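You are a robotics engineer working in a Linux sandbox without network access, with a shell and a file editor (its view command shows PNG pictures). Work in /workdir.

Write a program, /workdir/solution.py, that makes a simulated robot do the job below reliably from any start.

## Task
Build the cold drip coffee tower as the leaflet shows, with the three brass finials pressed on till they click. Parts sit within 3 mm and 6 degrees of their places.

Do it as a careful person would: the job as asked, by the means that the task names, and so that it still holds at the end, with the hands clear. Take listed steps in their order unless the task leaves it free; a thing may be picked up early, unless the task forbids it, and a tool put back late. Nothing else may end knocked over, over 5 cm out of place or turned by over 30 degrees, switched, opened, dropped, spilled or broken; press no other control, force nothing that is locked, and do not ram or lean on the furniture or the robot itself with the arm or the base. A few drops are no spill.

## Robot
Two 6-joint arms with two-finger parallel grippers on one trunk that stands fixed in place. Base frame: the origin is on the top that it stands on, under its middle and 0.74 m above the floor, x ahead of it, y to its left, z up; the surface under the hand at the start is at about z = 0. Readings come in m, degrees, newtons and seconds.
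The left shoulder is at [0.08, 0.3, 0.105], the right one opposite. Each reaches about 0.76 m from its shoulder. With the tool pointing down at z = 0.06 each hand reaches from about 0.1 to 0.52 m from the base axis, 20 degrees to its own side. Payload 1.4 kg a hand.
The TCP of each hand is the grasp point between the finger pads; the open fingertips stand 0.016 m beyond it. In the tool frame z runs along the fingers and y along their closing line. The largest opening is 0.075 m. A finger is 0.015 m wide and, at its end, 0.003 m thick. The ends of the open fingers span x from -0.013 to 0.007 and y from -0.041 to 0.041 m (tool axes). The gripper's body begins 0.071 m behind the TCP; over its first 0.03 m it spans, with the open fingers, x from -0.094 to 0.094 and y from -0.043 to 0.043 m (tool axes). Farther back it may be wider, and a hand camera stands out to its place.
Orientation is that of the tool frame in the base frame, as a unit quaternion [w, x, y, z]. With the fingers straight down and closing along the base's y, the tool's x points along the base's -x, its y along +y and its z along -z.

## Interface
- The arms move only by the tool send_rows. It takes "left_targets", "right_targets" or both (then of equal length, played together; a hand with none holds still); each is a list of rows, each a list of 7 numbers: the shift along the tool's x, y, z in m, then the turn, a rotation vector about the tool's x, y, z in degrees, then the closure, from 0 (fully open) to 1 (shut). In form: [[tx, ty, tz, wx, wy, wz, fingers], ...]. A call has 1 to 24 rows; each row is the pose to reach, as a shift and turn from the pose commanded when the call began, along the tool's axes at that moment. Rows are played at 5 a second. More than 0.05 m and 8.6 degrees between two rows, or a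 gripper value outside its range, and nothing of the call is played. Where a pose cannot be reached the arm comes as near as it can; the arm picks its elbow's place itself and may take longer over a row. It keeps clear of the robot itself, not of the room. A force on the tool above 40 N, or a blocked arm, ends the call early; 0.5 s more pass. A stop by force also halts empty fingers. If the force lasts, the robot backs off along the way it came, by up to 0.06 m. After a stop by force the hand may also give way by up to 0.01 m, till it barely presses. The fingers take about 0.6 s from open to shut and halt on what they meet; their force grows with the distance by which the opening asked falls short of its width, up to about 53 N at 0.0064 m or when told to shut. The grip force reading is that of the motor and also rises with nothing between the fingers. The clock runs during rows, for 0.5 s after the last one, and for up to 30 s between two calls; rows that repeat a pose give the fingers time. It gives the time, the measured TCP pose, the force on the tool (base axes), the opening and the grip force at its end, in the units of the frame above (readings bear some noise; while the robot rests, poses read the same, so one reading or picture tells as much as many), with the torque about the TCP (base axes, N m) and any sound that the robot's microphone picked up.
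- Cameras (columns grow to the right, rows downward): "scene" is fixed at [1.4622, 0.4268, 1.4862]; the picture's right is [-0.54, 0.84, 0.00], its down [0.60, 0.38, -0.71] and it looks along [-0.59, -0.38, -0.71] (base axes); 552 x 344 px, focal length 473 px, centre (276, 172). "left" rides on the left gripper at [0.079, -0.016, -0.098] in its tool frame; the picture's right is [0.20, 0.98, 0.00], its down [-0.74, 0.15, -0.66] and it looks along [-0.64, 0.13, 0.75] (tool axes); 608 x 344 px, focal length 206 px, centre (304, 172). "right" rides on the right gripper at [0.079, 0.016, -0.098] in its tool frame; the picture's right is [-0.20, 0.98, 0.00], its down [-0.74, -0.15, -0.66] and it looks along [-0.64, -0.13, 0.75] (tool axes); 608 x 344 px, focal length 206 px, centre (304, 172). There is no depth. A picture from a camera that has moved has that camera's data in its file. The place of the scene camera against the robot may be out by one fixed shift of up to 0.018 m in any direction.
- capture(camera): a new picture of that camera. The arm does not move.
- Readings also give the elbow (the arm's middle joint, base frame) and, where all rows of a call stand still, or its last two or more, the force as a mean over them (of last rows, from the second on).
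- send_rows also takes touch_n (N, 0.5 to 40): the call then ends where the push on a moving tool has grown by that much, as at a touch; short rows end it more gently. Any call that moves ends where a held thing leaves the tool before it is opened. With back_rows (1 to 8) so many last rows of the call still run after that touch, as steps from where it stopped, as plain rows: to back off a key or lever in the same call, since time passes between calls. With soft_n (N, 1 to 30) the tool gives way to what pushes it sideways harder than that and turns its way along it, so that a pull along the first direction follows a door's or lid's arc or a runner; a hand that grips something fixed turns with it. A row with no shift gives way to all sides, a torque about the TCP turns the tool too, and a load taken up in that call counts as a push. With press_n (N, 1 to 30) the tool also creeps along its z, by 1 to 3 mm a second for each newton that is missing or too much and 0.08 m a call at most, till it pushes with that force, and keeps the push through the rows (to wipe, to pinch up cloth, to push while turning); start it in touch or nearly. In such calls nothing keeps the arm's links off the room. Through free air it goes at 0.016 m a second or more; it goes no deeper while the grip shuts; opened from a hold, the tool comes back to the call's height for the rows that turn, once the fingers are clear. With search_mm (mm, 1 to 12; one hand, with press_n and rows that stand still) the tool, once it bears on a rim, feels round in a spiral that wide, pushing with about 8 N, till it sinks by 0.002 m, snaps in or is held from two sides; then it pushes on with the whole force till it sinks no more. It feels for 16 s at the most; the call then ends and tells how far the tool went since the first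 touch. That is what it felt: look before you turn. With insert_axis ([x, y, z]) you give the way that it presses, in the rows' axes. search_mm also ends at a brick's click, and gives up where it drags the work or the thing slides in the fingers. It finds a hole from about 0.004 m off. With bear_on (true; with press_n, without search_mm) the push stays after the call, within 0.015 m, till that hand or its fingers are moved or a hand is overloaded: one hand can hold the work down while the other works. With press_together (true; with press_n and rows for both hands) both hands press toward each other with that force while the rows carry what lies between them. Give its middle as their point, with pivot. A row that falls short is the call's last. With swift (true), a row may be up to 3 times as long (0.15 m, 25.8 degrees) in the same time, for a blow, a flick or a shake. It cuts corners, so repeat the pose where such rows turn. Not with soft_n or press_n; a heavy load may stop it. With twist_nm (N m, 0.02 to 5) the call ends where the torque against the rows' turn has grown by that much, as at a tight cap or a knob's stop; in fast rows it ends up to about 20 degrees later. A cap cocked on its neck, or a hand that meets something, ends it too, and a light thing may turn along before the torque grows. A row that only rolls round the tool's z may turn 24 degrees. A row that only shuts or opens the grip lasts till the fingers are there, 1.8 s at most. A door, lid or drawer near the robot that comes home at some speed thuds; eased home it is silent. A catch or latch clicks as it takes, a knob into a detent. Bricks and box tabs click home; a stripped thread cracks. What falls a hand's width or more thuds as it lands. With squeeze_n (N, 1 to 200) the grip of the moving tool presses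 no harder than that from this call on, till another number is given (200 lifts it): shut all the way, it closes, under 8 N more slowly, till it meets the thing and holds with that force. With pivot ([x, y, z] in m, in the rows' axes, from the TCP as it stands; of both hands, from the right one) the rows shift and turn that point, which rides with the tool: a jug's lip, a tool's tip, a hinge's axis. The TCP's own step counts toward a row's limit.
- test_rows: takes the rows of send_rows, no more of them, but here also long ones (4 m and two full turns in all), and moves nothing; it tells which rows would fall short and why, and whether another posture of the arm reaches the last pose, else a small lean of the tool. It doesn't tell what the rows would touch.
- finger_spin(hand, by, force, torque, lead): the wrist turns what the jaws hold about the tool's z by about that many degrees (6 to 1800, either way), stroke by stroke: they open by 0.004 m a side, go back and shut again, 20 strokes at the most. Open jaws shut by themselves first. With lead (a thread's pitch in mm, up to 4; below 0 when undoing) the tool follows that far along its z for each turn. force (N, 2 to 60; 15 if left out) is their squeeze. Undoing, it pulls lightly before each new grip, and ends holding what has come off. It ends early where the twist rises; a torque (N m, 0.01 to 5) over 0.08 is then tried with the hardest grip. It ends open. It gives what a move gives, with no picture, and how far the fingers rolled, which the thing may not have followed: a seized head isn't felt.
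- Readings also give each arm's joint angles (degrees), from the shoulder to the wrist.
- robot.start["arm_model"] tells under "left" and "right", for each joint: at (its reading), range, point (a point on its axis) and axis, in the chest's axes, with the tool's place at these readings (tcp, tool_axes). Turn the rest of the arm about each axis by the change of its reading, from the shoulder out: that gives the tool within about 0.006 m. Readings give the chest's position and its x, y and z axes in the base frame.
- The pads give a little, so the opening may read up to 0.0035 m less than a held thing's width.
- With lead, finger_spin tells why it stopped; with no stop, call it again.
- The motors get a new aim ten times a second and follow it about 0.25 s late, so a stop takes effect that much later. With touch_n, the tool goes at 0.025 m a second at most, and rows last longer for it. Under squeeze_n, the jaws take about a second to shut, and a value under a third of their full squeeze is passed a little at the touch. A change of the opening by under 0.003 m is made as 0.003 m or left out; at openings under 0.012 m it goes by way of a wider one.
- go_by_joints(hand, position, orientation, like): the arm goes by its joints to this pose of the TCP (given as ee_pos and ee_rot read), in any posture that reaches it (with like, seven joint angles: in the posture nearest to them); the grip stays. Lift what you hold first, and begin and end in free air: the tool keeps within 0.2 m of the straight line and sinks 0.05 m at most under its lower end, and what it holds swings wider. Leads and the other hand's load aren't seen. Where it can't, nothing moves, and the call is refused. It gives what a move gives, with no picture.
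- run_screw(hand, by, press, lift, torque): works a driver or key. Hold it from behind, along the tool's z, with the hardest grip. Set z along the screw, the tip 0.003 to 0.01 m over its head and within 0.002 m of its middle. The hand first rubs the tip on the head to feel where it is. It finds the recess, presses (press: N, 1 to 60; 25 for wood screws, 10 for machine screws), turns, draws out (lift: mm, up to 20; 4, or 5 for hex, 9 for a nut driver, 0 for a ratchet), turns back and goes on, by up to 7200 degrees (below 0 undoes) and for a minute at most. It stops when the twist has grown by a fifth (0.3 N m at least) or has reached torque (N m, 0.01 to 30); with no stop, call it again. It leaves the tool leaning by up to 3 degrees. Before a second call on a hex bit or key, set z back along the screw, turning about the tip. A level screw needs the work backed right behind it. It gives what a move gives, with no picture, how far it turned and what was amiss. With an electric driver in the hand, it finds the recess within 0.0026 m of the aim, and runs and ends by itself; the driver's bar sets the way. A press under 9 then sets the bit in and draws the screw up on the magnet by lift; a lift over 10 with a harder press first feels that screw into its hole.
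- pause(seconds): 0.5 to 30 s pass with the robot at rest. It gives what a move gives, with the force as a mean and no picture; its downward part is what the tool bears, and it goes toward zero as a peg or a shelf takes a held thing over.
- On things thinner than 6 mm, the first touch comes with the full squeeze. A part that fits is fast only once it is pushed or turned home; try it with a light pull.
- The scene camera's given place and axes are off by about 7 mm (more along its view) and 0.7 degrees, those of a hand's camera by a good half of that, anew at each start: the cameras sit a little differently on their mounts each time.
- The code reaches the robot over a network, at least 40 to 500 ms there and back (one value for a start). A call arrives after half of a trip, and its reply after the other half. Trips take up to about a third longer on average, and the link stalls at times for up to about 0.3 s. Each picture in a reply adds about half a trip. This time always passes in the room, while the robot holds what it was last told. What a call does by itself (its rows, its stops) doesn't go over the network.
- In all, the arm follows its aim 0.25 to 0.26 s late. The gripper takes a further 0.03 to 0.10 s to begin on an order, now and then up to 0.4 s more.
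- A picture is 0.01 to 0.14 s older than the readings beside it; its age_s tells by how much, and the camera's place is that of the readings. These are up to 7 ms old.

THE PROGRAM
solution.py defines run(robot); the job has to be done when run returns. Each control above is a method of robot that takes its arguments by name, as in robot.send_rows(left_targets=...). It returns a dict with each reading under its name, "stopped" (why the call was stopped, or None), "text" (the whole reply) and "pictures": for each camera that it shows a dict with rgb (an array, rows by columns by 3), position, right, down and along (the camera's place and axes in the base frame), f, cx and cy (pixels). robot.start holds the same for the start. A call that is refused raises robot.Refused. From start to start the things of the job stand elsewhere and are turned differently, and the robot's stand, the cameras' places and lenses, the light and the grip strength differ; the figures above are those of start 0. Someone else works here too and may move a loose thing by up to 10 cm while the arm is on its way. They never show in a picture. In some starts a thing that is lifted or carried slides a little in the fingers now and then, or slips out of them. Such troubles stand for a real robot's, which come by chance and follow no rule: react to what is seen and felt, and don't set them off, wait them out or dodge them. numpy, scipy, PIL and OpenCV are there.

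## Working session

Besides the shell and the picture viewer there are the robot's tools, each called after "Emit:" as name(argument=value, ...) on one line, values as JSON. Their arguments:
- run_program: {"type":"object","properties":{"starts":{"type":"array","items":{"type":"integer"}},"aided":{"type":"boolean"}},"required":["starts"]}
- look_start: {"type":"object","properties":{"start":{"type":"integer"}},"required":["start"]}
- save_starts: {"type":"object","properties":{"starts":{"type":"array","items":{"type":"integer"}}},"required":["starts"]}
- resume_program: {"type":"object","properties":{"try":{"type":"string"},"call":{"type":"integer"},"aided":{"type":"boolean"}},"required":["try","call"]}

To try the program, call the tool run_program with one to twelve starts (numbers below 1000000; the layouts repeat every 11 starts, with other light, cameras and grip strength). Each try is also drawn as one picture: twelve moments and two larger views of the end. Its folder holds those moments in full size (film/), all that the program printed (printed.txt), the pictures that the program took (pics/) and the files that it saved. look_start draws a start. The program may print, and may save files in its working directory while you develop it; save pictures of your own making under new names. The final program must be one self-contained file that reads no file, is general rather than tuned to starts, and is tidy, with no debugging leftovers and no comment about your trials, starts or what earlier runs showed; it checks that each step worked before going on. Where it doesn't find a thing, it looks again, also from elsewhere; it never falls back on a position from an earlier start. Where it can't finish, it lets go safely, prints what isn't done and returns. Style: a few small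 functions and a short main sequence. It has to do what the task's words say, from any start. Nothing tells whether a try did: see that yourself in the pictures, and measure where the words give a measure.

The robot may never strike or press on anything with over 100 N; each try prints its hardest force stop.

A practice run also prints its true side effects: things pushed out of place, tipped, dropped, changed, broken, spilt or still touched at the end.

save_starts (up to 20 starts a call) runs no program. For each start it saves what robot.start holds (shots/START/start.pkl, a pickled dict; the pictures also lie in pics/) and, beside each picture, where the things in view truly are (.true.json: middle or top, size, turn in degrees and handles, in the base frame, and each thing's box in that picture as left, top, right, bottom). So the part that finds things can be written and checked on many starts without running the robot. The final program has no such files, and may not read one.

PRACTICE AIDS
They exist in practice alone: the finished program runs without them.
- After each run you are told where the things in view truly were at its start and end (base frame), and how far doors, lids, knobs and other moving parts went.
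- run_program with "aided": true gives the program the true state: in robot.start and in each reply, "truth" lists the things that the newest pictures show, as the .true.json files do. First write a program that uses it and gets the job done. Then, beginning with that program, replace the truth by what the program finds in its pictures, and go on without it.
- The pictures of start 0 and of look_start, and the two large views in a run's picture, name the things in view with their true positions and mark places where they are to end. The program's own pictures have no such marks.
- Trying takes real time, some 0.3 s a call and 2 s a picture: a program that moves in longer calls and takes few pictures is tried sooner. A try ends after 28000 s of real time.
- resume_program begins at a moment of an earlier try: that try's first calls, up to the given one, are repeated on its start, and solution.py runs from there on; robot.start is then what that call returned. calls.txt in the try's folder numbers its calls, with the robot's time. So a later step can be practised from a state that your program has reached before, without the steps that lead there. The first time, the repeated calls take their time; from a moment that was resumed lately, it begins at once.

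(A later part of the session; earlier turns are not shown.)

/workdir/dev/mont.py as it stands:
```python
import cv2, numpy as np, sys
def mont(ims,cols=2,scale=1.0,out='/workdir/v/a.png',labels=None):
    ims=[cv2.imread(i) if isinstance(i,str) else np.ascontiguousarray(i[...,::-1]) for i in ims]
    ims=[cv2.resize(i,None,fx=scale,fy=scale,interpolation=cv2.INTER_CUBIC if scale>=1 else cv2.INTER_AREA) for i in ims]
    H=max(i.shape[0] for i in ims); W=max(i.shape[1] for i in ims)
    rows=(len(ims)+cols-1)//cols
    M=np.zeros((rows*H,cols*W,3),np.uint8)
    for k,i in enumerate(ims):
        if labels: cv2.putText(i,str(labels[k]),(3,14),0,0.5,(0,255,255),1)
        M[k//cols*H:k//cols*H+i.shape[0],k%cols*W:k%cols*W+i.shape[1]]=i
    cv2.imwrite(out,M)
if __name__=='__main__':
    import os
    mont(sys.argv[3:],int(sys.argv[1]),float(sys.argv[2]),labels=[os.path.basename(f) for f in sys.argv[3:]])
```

```bash
cd /workdir && cat src/p4*.py src/p5*.py dev/lib.py dev/t2.py
```

```text
# ---------------------------------------------------------------- seeing

# Mean and spread of log(red / green), log(blue / green) and log(brightness), each against the table's.
COLOURS = {
    'table': ((0, 0, 0), (0.04, 0.04, 0.35)),
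    'walnut': ((0.45, -0.40, -0.3), (0.12, 0.15, 0.6)),
    'oak': ((0.30, -0.50, 0.0), (0.08, 0.16, 0.5)),
    'ebony': ((0.30, -0.25, -1.0), (0.13, 0.13, 0.5)),
    'brass': ((0.33, -0.95, -0.2), (0.12, 0.4, 0.6)),
    'red': ((1.0, -0.15, -0.5), (0.3, 0.15, 0.5)),
    'white': ((0.12, -0.15, 0.3), (0.06, 0.08, 0.4)),
    'steel': ((0.10, -0.07, 0.0), (0.07, 0.07, 0.6)),
    'black': ((0.12, -0.10, -0.95), (0.08, 0.08, 0.45)),
    'hand': ((0.12, -0.08, -1.2), (0.09, 0.09, 0.5)),
    'glass': ((-0.05, -0.10, 0.0), (0.07, 0.07, 0.35)),
}
MATERIALS = list(COLOURS)
SHADES, SHADE_SPREADS = np.array(list(COLOURS.values())).transpose(1, 0, 2)
GLASS = MATERIALS.index('glass')


def sample(image, pixels):
    """Interpolated values of an image at any array of (column, row) places."""
    flat = pixels.reshape(-1, 2).astype(np.float32)
    grid = np.pad(flat, ((0, -len(flat) % 512 + 512), (0, 0))).reshape(-1, 512, 2)
    values = cv2.remap(image, grid, None, cv2.INTER_LINEAR, borderMode=cv2.BORDER_REPLICATE)
    return values.reshape(-1, 3)[:len(flat)].reshape(pixels.shape[:-1] + (3,))


def likeness(colour, material):
    return 1 / (1 + (np.square((colour - SHADES[material]) / SHADE_SPREADS[material]).sum(-1) / 6) ** 2)


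def support(inner, outer, material):
    """From 0 to 1, how well two colours pass for a material's edge and whatever lies beyond it."""
    step = np.square((inner - outer) / [0.06, 0.06, 0.15]).sum(-1)
    tinted = (norm((outer - [-0.12, -0.17, 0])[..., :2], axis=-1) - norm((inner - [-0.12, -0.17, 0])[..., :2], axis=-1))
    step = np.where(material == GLASS, np.square(np.maximum(tinted, 0) / 0.02), step)
    return step / (1 + step) * np.where(material == GLASS, 1, likeness(inner, material))


class View:
    """A picture from a hand's camera; it holds as long as that arm has not moved."""

    def __init__(self, scene, arm, picture):
        self.scene, self.arm, self.belief, self.picture = scene, arm, scene.belief, picture
        self.rgb = cv2.GaussianBlur(picture['rgb'].astype(np.float32), (0, 0), 0.7)
        self.size = np.array(self.rgb.shape[1::-1])
        if arm.table_colour is None:
            arm.table_colour = self.table_colour()
        logs = np.log((self.rgb + 8) / (arm.table_colour + 8)).astype(np.float32)
        self.colour = np.dstack([logs[..., 0] - logs[..., 1], logs[..., 2] - logs[..., 1], logs.mean(-1)])

    def table_colour(self):
        pixels, depth = self.project(np.mgrid[0.1:0.5:0.01, -0.6:0.4:0.01, 0:1].reshape(3, -1).T)
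        rgb = sample(self.rgb, pixels[self.within(pixels, depth)])
        return np.median(rgb[(rgb[:, 2] > 1.08 * rgb[:, 0]) & (rgb[:, 2] > 70)], axis=0)

    @property
    def lens(self):
        zoom, *off = self.belief.mean[self.arm.lens]
        return self.picture['f'] * (1 + zoom), np.array([self.picture['cx'], self.picture['cy']]) - 0.5 + off

    def project(self, points):
        focal, centre = self.lens
        local = carry(inv(self.arm.camera.pose), points)
        return centre + focal * local[..., :2] / np.maximum(local[..., 2:], 1e-3), local[..., 2]

    def within(self, pixels, depth, border=4):
        return (depth > 0.02) & ((pixels > border) & (pixels < self.size - 1 - border)).all(-1)

    def hits(self, pixels, solids):
        """For each piece that some pixel's ray meets: its owner, the piece and the distances."""
        (focal, centre), camera = self.lens, self.arm.camera.pose
        rays = unit(np.c_[(pixels - centre) / focal, np.ones(len(pixels))])
        for owner, shape, pose in solids:
            seen_from = inv(pose) @ camera
            eye, local = seen_from[:3, 3], rays @ seen_from[:3, :3].T
            if (local @ (shape.middle - eye)).max() ** 2 > norm(shape.middle - eye) ** 2 - shape.radius ** 2:
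                for piece in shape.pieces:
                    yield owner, piece, piece.entry(eye, local)

    def contour(self, thing, spacing=3.5):
        """Points on the thing's visible outline: place, pixel, outward normal, material, room inside."""
        pose, camera, focal = thing.pose, self.arm.camera.pose, self.lens[0]
        eye, found = (inv(pose) @ camera)[:3, 3], []
        for number, part in enumerate(thing.shape.pieces + thing.shape.rims):
            start, end, inside = part.outline(eye)
            lengths = focal * norm(unit(start - eye) - unit(end - eye), axis=1)
            places = np.arange(spacing / 2, lengths.sum(), spacing)
            edge = np.searchsorted(lengths.cumsum(), places)
            points = end[edge] + (start - end)[edge] * ((lengths.cumsum()[edge] - places) / lengths[edge])[:, None]
            normals = np.cross(start - eye, end - eye)[edge]
            normals *= np.sign((normals * (eye - inside[edge])).sum(1, keepdims=True))
            found.append(np.c_[points, normals, np.tile([MATERIALS.index(part.material), part.thickness, number],
                                                        (len(edge), 1))])
        found = np.concatenate(found)
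        points = carry(pose, found[:, :3])
        pixels, depth = self.project(points)
        normals = unit((found[:, 3:6] @ pose[:3, :3].T @ camera[:3, :3])[:, :2])
        material, room = found[:, 6].astype(int), found[:, 7] * focal / np.maximum(depth, 0.02) / 2
        keep = self.within(pixels, depth)
        if keep.any():
            keep[keep] = self.unhidden(thing, found[keep, 8], material[keep], pixels[keep], normals[keep],
                                       norm(points[keep] - camera[:3, 3], axis=1))
        return points[keep], pixels[keep], normals[keep], material[keep], room[keep]

    def unhidden(self, thing, number, material, pixels, normals, distance):
        """Leaves out what is covered, and edges that have their own material beyond them."""
        probes = np.concatenate([pixels + step * normals for step in (0, -3, 3)])
        keep, on_rim = np.ones(len(pixels), bool), number >= len(thing.shape.pieces)
        for owner, piece, depth in self.hits(probes, self.scene.solids()):
            at, inside, beyond = depth.reshape(3, -1)
            own = owner is thing and number == thing.shape.pieces.index(piece)
            blends = (material == MATERIALS.index(piece.material)) & ~on_rim & np.isfinite(beyond)
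            covers = (at < distance - 0.0007) | (np.minimum(inside, beyond) < distance - 0.012)
            keep &= own | ~(blends | covers & (piece.material != 'glass' or (material == GLASS) & (owner is not thing)))
        return keep

    def unknowns(self, thing):
        """Independent ways, one standard deviation each, in which the belief may be wrong about this sight."""
        apart = adjoint(inv(thing.anchor)) @ (thing.jacobian - self.arm.camera.jacobian)
        effect = np.r_[apart * np.r_[1, 1, 1, 0.1, 0.1, 0.1][:, None], np.eye(len(self.belief.mean))[self.arm.lens] * MM]
        variance, axes = np.linalg.eigh(effect @ self.belief.cov @ effect.T)
        keep = variance > 1e-13
        return self.belief.cov @ effect.T @ axes[:, keep] / np.sqrt(variance[keep])

    def motion(self, thing, points, ways):
        """How far each point's pixel moves for each of the ways."""
        camera, focal = self.arm.camera.pose, self.lens[0]
        twists = adjoint(inv(camera)) @ (thing.jacobian - self.arm.camera.jacobian) @ ways
        local = carry(inv(camera), points)
        speed = twists[:3] + np.cross(twists[3:].T, local[:, None]).transpose(0, 2, 1)
        slope, lens = (local[:, :2] / local[:, 2:])[..., None], ways[self.arm.lens]
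        return focal * ((speed[:, :2] - slope * speed[:, 2:]) / local[:, 2:, None] + slope * lens[0]) + lens[1:]

    def backing(self, pixels, normals, material, room, reach):
        inner = sample(self.colour, pixels - np.clip(room, 0.5, reach)[:, None] * normals)
        return support(inner, sample(self.colour, pixels + reach * normals), material)

    def rough_fit(self, thing, ways):
        """Searches the ways by random trials of shrinking spread for the best backed outline."""
        points, pixels, normals, material, room = self.contour(thing)
        pick = RANDOM.permutation(len(points))[:110]
        motion = self.motion(thing, points[pick], ways)
        variance, axes = np.linalg.eigh(np.einsum('nik,nil->kl', motion, motion) / len(pick))
        scale, axes = np.sqrt(variance[variance > 0.4]), axes[:, variance > 0.4]
        if not len(scale):
            return np.zeros(ways.shape[1])
        count = int(np.clip(60 * np.prod(1 + scale / 2), 150, 5000))
        trials = RANDOM.normal(size=(count, len(scale))) * RANDOM.uniform(0.5, 1.7, (count, 1))
        for reach in [np.clip(scale.max() * share, 2, 6) for share in (0.5, 0.35, 0.2)] + [2, 1.5]:
            moved = pixels[pick] + (motion @ axes @ trials.T).transpose(2, 0, 1)
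            backing = self.backing(moved, normals[pick], material[pick], room[pick], reach).mean(1)
            best = trials[np.argsort(np.square(trials).sum(1) / 2 - backing * min(len(points), 150) * 0.7)[:25]]
            jitter = RANDOM.normal(size=(300, len(scale))) * np.minimum(reach * 0.35 / scale, 0.5)
            trials = np.r_[best, np.tile(best, (12, 1)) + jitter]
        return axes @ best[0]

    def edges(self, pixels, normals, material, room, reach):
        """Offset of the likeliest edge along each normal, to a fraction of a pixel, and its backing."""
        steps = np.arange(-reach, reach + 0.01, 0.5)
        line = pixels + steps[:, None, None] * normals
        backing = self.backing(line, normals, material, room, 2)
        contrast = sample(self.rgb, line - np.clip(room, 0.5, 2)[:, None] * normals) - sample(self.rgb, line + 2 * normals)
        slope = ((sample(self.rgb, line - normals / 2) - sample(self.rgb, line + normals / 2)) * unit(contrast)).sum(-1)
        best = (backing * np.sqrt(np.maximum(slope, 0)) * np.exp(-0.3 * (steps[:, None] / reach) ** 2)).argmax(0)
        each, near = np.arange(len(best)), np.arange(-1.5, 1.51, 0.25)
        line = pixels + (steps[best] + near[:, None])[..., None] * normals
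        slope = ((sample(self.rgb, line - normals / 2) - sample(self.rgb, line + normals / 2))
                 * contrast[best, each]).sum(-1)
        slope = np.maximum(slope - 0.5 * slope.max(0), 0) + 1e-9
        return steps[best] + near @ slope / slope.sum(0), backing[best, each]

    def fit(self, thing, need=0.45, learn=True):
        """Fits the thing's outline and returns the share of it that was found, or None if it is out of sight.

        The belief takes the result only if that share is as high as needed.
        """
        if len(self.contour(thing)[0]) < 10:
            return None
        belief, prior, ways = self.belief, self.belief.mean.copy(), self.unknowns(thing)
        state, share = np.r_[self.rough_fit(thing, ways), 0], 0.0
        for reach, width in ((3, 1.2), (2, 0.7), (1.5, 0.5)):
            belief.mean = prior + ways @ state[:-1]
            points, pixels, normals, material, room = self.contour(thing)
            if len(points) < 10:
                belief.mean = prior
                return 0.0
            offset, backing = self.edges(pixels, normals, material, room, reach)
            rows = np.c_[np.einsum('ni,nik->nk', normals, self.motion(thing, points, ways)), np.full(len(points), 0.25)]
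            wanted = offset + rows[:, :-1] @ state[:-1]
            for _ in range(4):
                miss = wanted - rows @ state
                weight = backing ** 2 / (1 + (miss / width) ** 2) / (0.35 ** 2 * (1 + len(points) / 30))
                certainty = np.eye(len(state)) + rows.T @ (rows * weight[:, None])
                state = np.linalg.solve(certainty, rows.T @ (weight * wanted))
            share = np.mean((abs(wanted - rows @ state) < 0.8) & (backing > 0.35))
        belief.mean = prior
        if share >= need and learn:
            belief.mean = prior + ways @ state[:-1]
            belief.cov -= ways @ (np.eye(len(state)) - inv(certainty))[:-1, :-1] @ ways.T
        return share


# ---------------------------------------------------------------- the scene

class Scene:
    def __init__(self, reply):
        self.belief = Belief()
        self.arms = {hand: Arm(self.belief, hand, reply) for hand in MIRROR}
        self.things = []

    def add(self, kind):
        self.things.append(Thing(self.belief, kind))
        return self.things[-1]

    def solids(self):
        own = [thing for arm in self.arms.values() for thing in (arm.palm, *arm.fingers.values())]
        return [(thing, thing.shape, thing.pose) for thing in self.things + own if thing.parent]


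import sys, os, glob, pickle, time
sys.path.insert(0,'/workdir/dev'); os.chdir('/workdir')
for _f in sorted(glob.glob('/workdir/src/p*.py')): exec(compile(open(_f).read(),_f,'exec'))
np.set_printoptions(precision=4,suppress=True,linewidth=200)
from mont import mont
def overlay(view,things,S=2,crop=None,gamma=0.8,marks=True):
    im=cv2.resize((255*(view.picture['rgb']/255.)**gamma).astype(np.uint8),None,fx=S,fy=S,interpolation=cv2.INTER_CUBIC)
    for t in things:
        if not t.parent: continue
        P,uv,n,m,room=view.contour(t)
        if not len(P): continue
        off,b=view.edges(uv,n,m,room,1.5)
        for p,o,bb in zip(uv,off,b):
            c=(0,255,0) if abs(o)<0.8 and bb>0.35 else (255,0,0)
            cv2.circle(im,tuple((((p+0.5)*S-0.5)*16).astype(int).tolist()),int(16*(0.6 if S<3 else 1)),c,-1,cv2.LINE_AA,4)
    if crop is not None: x0,y0,x1,y1=[int(v*S) for v in crop]; im=im[max(y0,0):y1,max(x0,0):x1]
    return im
KIND={'tower base':'base','tower shelf':'shelf','drip dish':'drip dish','small carafe':'carafe','white funnel':'funnel','pale post':'pale post','dark post':'dark post','coffee cylinder':'coffee cylinder','steel filter':'filter','red spreader':'spreader','water globe':'globe','globe lid':'lid','drip needle':'needle','brass finial':'finial'}
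def truth_pose(t):
    k=KIND.get(t['name'])
    if k is None: return None,None
    c=np.array(t['centre']); T=shift(c[0],c[1],t['foot_top_z'][0])
    if k in('base','shelf'): T=T@turn('z',t['yaw']+90)@shift(x=-0.01675)
    return k,T
def tlist(r):
    T=r['truth']; return T['things'] if isinstance(T,dict) else T
def replay(run):
    """yields (index, merged reply, hand, picture) for captures; calls on_read for moves"""
    L=pickle.load(open(run+'/log.pkl','rb')); return L
from lib import *
L=replay('runs/005_start0')
sc=Scene(L[0][2]); arm=sc.arms['right']
for t in tlist(L[0][2]):
    k,T=truth_pose(t); sc.add(k).put(sc.belief,T,spread(0.4,0,0,0.4 if k in('base','shelf') else 0))
v=View(sc,arm,L[0][2]['pictures']['right']); print(arm.table_colour)
ims=[]; n=0
for i,(name,kw,r,cmd) in enumerate(L[1:]):
    if 'right_ee_pos' in r: arm.read(r)
    if name=='capture':
        t0=time.time(); v=View(sc,arm,r['pictures']['right'])
        res=[v.fit(t) for t in sc.things if t.kind in('base','shelf')]
        print(i,[None if x is None else round(x,2) for x in res],round(time.time()-t0,2),sc.belief.mean[arm.errors][:6],sc.belief.mean[arm.camera.slot]*1000)
        if n in(0,1,2,20,40,73): ims.append(overlay(v,sc.things+list(arm.fingers.values()),S=2))
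        n+=1
mont(ims,2,0.8)
```

```bash
cd /workdir && cat dev/base0.py dev/mont.py dev/t3.py; ls runs/004_start0 runs/004_start0/pics | head -80; ls runs/003_start3/pics
```

```text
import numpy as np, pickle, time
from scipy.spatial.transform import Rotation as Rot
np.set_printoptions(precision=4, suppress=True, linewidth=200)
LIM = np.array([[-148, 173], [-88, 118], [2, 175], [-88, 88], [2, 178], [-118, 118]], float)
def rx(a): return Rot.from_euler('x', a, degrees=True).as_matrix()
def ry(a): return Rot.from_euler('y', a, degrees=True).as_matrix()
def rz(a): return Rot.from_euler('z', a, degrees=True).as_matrix()
SIDE = {'right': 1, 'left': -1}
def fk(hand, q, links=False):
    s = SIDE[hand]
    R = rz(s*q[0]); p = np.array([0.06, -0.3*s, 0.105]) + R@[0.02, 0, 0]; L=[p]
    R = R@ry(q[1]); p = p + R@[0, 0, 0.264]; L.append(p)
    R = R@ry(q[2]); p = p + R@[-0.06, 0, 0.245]; L.append(p)
    R = R@ry(q[3]); p = p + R@[0, 0, 0.074]; L.append(p)
    R = R@rx(s*q[4])@ry(q[5])@rx(-90*s); p = p + R@[0.044, 0, 0.1664]
    return (p, R, L) if links else (p, R)
def ik(hand, p, R):
    s = SIDE[hand]
    w = np.asarray(p) - R@[0.044, 0, 0.1664] - [0.06, -0.3*s, 0.105]
    best=None
    for flip in (0,180):
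        a = (np.degrees(np.arctan2(w[1], w[0]))+flip+180)%360-180
        M = rz(-a)@R@rx(90*s)
        q5 = np.degrees(np.arccos(np.clip(M[1, 1], -1, 1)))
        th = np.degrees(np.arctan2(s*M[0, 1], s*M[2, 1]))
        if th < -90: th += 360
        q6 = np.degrees(np.arctan2(s*M[1, 0], -s*M[1, 2]))
        j = rz(-a)@w - [0.02, 0, 0] - ry(th)@[0, 0, 0.074]
        l1, l2 = 0.264, np.hypot(0.06, 0.245)
        c = (j@j - l1*l1 - l2*l2)/(2*l1*l2)
        if abs(c) > 1: continue
        e = np.arccos(c)
        q2 = np.degrees(np.arctan2(j[0], j[2]) - np.arctan2(l2*np.sin(e), l1 + l2*np.cos(e)))
        q3 = np.degrees(e + np.arctan2(0.06, 0.245))
        q = np.array([s*a, q2, q3, th - q2 - q3, q5, q6])
        m = min((q-LIM[:,0]).min(), (LIM[:,1]-q).min(), np.degrees(e)-10)
        if best is None or m>best[1]: best=(q,m)
    return best if best else (None,-999)
def tool(yaw, tilt):
    """fingers tilted by tilt from straight down toward heading yaw; camera on the low side"""
    return rz(yaw)@ry(180 - tilt)
CAMP = {'right': np.array([0.079, 0.016, -0.098]), 'left': np.array([0.079, -0.016, -0.098])}
def _cam(s):
    r=np.array([-0.2*s,0.98,0]); a=np.array([-0.643,-0.131*s,0.754]); r/=np.linalg.norm(r); a-=r*(r@a); a/=np.linalg.norm(a)
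    return np.stack([r,np.cross(a,r),a],1)
CAMR = {h:_cam(s) for h,s in SIDE.items()}
class Bot:
    def __init__(s, robot):
        s.robot = robot; s.r = robot.start; s.log=[('start',{},robot.start)]
        s.cmd = {h: s.pose(h) for h in SIDE}; s.grip = {h: 0.0 for h in SIDE}
    def call(s, name, **kw):
        t=time.time()
        r = getattr(s.robot, name)(**kw)
        s.log.append((name, kw, r, {h:s.cmd[h] for h in SIDE}))
        if 'right_ee_pos' in r: s.r = r
        return r
    def pose(s, h):
        return np.array(s.r[h+'_ee_pos']), Rot.from_quat(s.r[h+'_ee_rot'], scalar_first=True).as_matrix()
    def q(s,h): return np.array(s.r[h+'_joint angles'])[[0,1,3,4,5,6]]
    def play(s, h, poses, grip=None, **kw):
        if grip is not None: s.grip[h]=grip
        for i in range(0, len(poses), 24):
            p0, R0 = s.cmd[h]
            rows = [[*map(float,R0.T@(p-p0)), *map(float,Rot.from_matrix(R0.T@R).as_rotvec(degrees=True)), s.grip[h]] for p, R in poses[i:i+24]]
            s.cmd[h] = poses[i:i+24][-1]
            r = s.call('send_rows', **{h+'_targets': rows}, **kw)
            if r['stopped']:
                print('STOP', r['stopped']); s.cmd[h]=s.pose(h); break
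        return r
    def line(s, h, p, R=None, step=0.035, hold=0, **kw):
        p0, R0 = s.cmd[h]; R = R0 if R is None else R; p=np.asarray(p,float)
        w = Rot.from_matrix(R0.T@R).as_rotvec()
        n = int(max(1, np.ceil(np.linalg.norm(p-p0)/step), np.ceil(np.degrees(np.linalg.norm(w))/7)))
        return s.play(h, [(p0+(p-p0)*k/n, R0@Rot.from_rotvec(w*k/n).as_matrix()) for k in range(1, n+1)]+[(p,R)]*hold, **kw)
    def joints(s, h, p, R, **kw):
        q0,_ = ik(h, *s.cmd[h]); q1,m = ik(h, p, R); assert m>0, (q1,m)
        for n in range(1,200):
            P=[fk(h,q0+(q1-q0)*k/n) for k in range(n+1)]
            if all(np.linalg.norm(a[0]-b[0])<0.045 and Rot.from_matrix(a[1].T@b[1]).magnitude()<np.radians(8) for a,b in zip(P,P[1:])): break
        return s.play(h,P[1:],**kw)
    def pic(s,c): return s.call('capture',camera=c)['pictures'][c]
    def save(s): pickle.dump(s.log,open('log.pkl','wb'))
def view(h, cam, at, rolls=range(-180,180,10)):
    cam=np.array(cam,float); a=np.array(at)-cam; a/=np.linalg.norm(a); r=np.cross(a,[0,0,1.]); r/=np.linalg.norm(r)
    out=[]
    for roll in rolls:
        R=np.stack([r,np.cross(a,r),a],1)@rz(roll)@CAMR[h].T; p=cam-R@CAMP[h]
        q,m=ik(h,p,R); out.append((m,roll,p,R,q))
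    return sorted(out,key=lambda o:-o[0])
import cv2, numpy as np, sys
def mont(ims,cols=2,scale=1.0,out='/workdir/v/a.png',labels=None):
    ims=[cv2.imread(i) if isinstance(i,str) else np.ascontiguousarray(i[...,::-1]) for i in ims]
    ims=[cv2.resize(i,None,fx=scale,fy=scale,interpolation=cv2.INTER_CUBIC if scale>=1 else cv2.INTER_AREA) for i in ims]
    H=max(i.shape[0] for i in ims); W=max(i.shape[1] for i in ims)
    rows=(len(ims)+cols-1)//cols
    M=np.zeros((rows*H,cols*W,3),np.uint8)
    for k,i in enumerate(ims):
        if labels: cv2.putText(i,str(labels[k]),(3,14),0,0.5,(0,255,255),1)
        M[k//cols*H:k//cols*H+i.shape[0],k%cols*W:k%cols*W+i.shape[1]]=i
    cv2.imwrite(out,M)
if __name__=='__main__':
    import os
    mont(sys.argv[3:],int(sys.argv[1]),float(sys.argv[2]),labels=[os.path.basename(f) for f in sys.argv[3:]])
from lib import *
from scipy.optimize import least_squares
def poly_dist(uv,e):
    h=uv[cv2.convexHull(uv.astype(np.float32),returnPoints=False)[:,0]]
    d=np.roll(h,-1,0)-h; n=unit(np.c_[d[:,1],-d[:,0]]); n*=np.sign(((h-h.mean(0))*n).sum(1))[:,None]
    return ((e[:,None]-h[None])*n[None]).sum(2).max(1)
# sections: x0,x1,yin,yout,z
P0=np.array([[-5.5,4.7,0,3,16],[-13,4.7,0,3,8],[-23,5,0,6.8,-7],[-54,5.5,3,22.5,-48],[-72,5.5,3.5,24.5,-57]],float)
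SG=np.array([[3,3,.01,1,.01],[4,3,.01,.5,3],[6,3,.1,1,1],[10,3,2,3,3],[10,1,2,3,3]],float)
def pts(P,side):
    B=[np.array(list(itertools.product((x0,x1),(side*yi,side*yo),(z,))))*MM for x0,x1,yi,yo,z in P]
    return [np.concatenate(B[:3]),np.concatenate(B[2:])]
sets=[]
for s in range(11):
    st=pickle.load(open(f'shots/{s}/start.pkl','rb'))
    for h in MIRROR: sets.append((h,st,[(st,st['pictures'][h])]))
for run,h,sl,k in [('runs/005_start0','right',slice(-4,None),0),('runs/005_start4','right',slice(-4,None),8),('runs/005_start8','right',slice(-4,None),16),('runs/008_start0','left',slice(0,5),1)]:
    L=replay(run); C=[]
    for name,kw,r,*_ in L:
        if 'right_ee_pos' in r: last=r
        if name=='capture': C.append((last,r['pictures'][h]))
    sets[k][2].extend([c for c in C[sl] if c[0][h+'_opening']>0.005])
P=P0.copy()
for it in range(4):
    for side in(-1,1): FINGERS[side]=Shape([Piece('hand',p) for p in pts(P,side)])
    data=[]; ims=[]
    for h,st,C in sets:
        sc=Scene(st); arm=sc.arms[h]; obs=[]; View(sc,arm,st['pictures'][h])
        for r,pic in C:
            arm.read(r); v=View(sc,arm,pic); both=Thing(sc.belief,'f',Shape([Piece('hand',p+[0,side*arm.opening/2,0]) for side in(-1,1) for p in pts(P,side)]))
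            both.put(arm,arm.pose,np.zeros(6)); fs=arm.fingers; arm.fingers={0:both}
            sh=v.fit(both,need=0.1)
            _,uv,n,m,room=v.contour(both,2); off,b=v.edges(uv,n,m,room,3 if it<2 else 1.5); e=(uv+off[:,None]*n)[b>0.5]
            cam=inv(arm.pose)@arm.camera.pose
            D=np.array([abs(poly_dist(v.project(carry(arm.pose,p.corners))[0],uv[b>0.5])) for p in both.shape.pieces]).argmin(0)
            obs.append((arm.opening,e,D)); 
            if it==3 and (len(C)>1 and len(ims)<5 or len(C)==1 and len(ims)in(7,8,9) or len(ims) in (5,6) and h=='left'): ims.append(overlay(v,[both],3,(150,115,470,290)))
            arm.fingers=fs
        pic=st['pictures'][h]; G=np.eye(4); G[:3,:3]=Rotation.from_matrix(np.stack([pic['right'],pic['down'],pic['along']],1)).as_matrix(); G[:3,3]=pic['position']
        T=np.eye(4); T[:3,:3]=Rotation.from_quat(st[h+'_ee_rot'],scalar_first=True).as_matrix(); T[:3,3]=st[h+'_ee_pos']; G=inv(T)@G
        data.append((G,pic['f'],obs,to_twist(inv(G)@cam),h))
    SM=np.r_[[0.003]*3,[0.005]*3,0.007,0.7,0.7]
    def one(P,d,m):
        G,f,obs=d[:3]; C=inv(G@from_twist(m[:6])); out=[]
        for op,e,D in obs:
            for k,p in enumerate([p+[0,side*op/2,0] for side in(-1,1) for p in pts(P,side)]):
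                X=carry(C,p); out.append(poly_dist(X[:,:2]/X[:,2:]*f*(1+m[6])+[303.5,171.5]+m[7:],e[D==k]))
        return np.concatenate(out)
    z=((P-P0)/SG).ravel(); M=[np.r_[d[3],0,0,0]/SM for d in data]
    for gn in range(4):
        H=np.eye(25); g=z.copy(); keep=[]; al=[]
        for d,m in zip(data,M):
            f=lambda x:one(P0+SG*x[:25].reshape(5,5),d,x[25:]*SM); x=np.r_[z,m]; r=f(x); J=np.stack([(f(x+1e-3*e)-r)/1e-3 for e in np.eye(34)],1)
            w=1/(1+(r/0.5)**2)/1.0; A=J.T@(J*w[:,None]); bb=J.T@(w*r); Di=inv(A[25:,25:]+np.eye(9)); b2=bb[25:]+m
            H+=A[:25,:25]-A[:25,25:]@Di@A[25:,:25]; g+=bb[:25]-A[:25,25:]@Di@b2; keep.append((Di,A[25:,:25],b2)); al.append(r)
        dz=-np.linalg.solve(H,g); z+=dz; M=[m-Di@(b2+B@dz) for m,(Di,B,b2) in zip(M,keep)]
    P=P0+SG*z.reshape(5,5); print(P.round(2),np.median(abs(np.concatenate(al))))
print(SG*np.sqrt(np.diag(inv(H))).reshape(5,5))
A=np.array([np.r_[(MIRROR[d[4]]@d[0]@from_twist((m*SM)[:6]))[:3,3]*1000,np.degrees((m*SM)[3:6]),(m*SM)[6:],(MIRROR[d[4]]@d[0])[:3,3]*1000] for d,m in zip(data,M)]); print(A[[0,8,16]].round(3)); print(A.mean(0),A.std(0))
mont(ims[:4],2,1.0)
runs/004_start0:
calls.txt
film
film.png
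log.pkl
pics
printed.txt
solution.py

runs/004_start0/pics:
000_left.json
000_left.png
000_right.json
000_right.png
000_scene.json
000_scene.png
003_right.json
003_right.png
005_right.json
005_right.png
008_right.json
008_right.png
010_right.json
010_right.png
013_right.json
013_right.png
015_right.json
015_right.png
018_right.json
018_right.png
020_right.json
020_right.png
022_right.json
022_right.png
025_right.json
025_right.png
027_right.json
027_right.png
029_right.json
029_right.png
032_right.json
032_right.png
034_right.json
034_right.png
036_right.json
036_right.png
039_right.json
039_right.png
041_right.json
041_right.png
043_right.json
043_right.png
045_right.json
045_right.png
048_right.json
048_right.png
050_right.json
050_right.png
052_right.json
052_right.png
054_right.json
054_right.png
057_right.json
057_right.png
059_right.json
059_right.png
061_right.json
061_right.png
063_right.json
063_right.png
065_right.json
065_right.png
068_right.json
068_right.png
070_right.json
070_right.png
072_right.json
072_right.png
074_right.json
074_right.png
000_left.json
000_left.png
000_right.json
000_right.png
000_scene.json
000_scene.png
002_right.json
002_right.png
005_right.json
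005_right.png
007_right.json
007_right.png
009_right.json
009_right.png
011_right.json
011_right.png
013_right.json
013_right.png
016_right.json
016_right.png
018_right.json
018_right.png
```

View /workdir/start0/pics/000_scene.png

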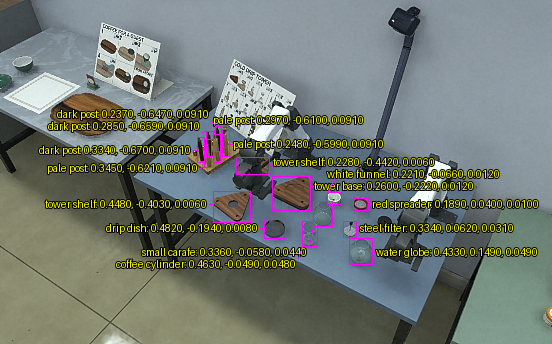

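```bash
cd /workdir && python3 dev/mont.py 3 1.0 runs/004_start0/pics/0{03,05,08,10,13,15,18,20,22,25,27,29,32,34,36}_right.png && cp v/a.png v/b.png && python3 dev/mont.py 3 1.0 runs/004_start0/pics/0{39,41,43,45,48,50,52,54,57,59,61,63,65,68,70}_right.png && cp v/a.png v/c.png; python3 dev/mont.py 2 1.5 runs/003_start3/pics/0{05,07,09,11,13,16}_right.png
```

```text
(no output)
```

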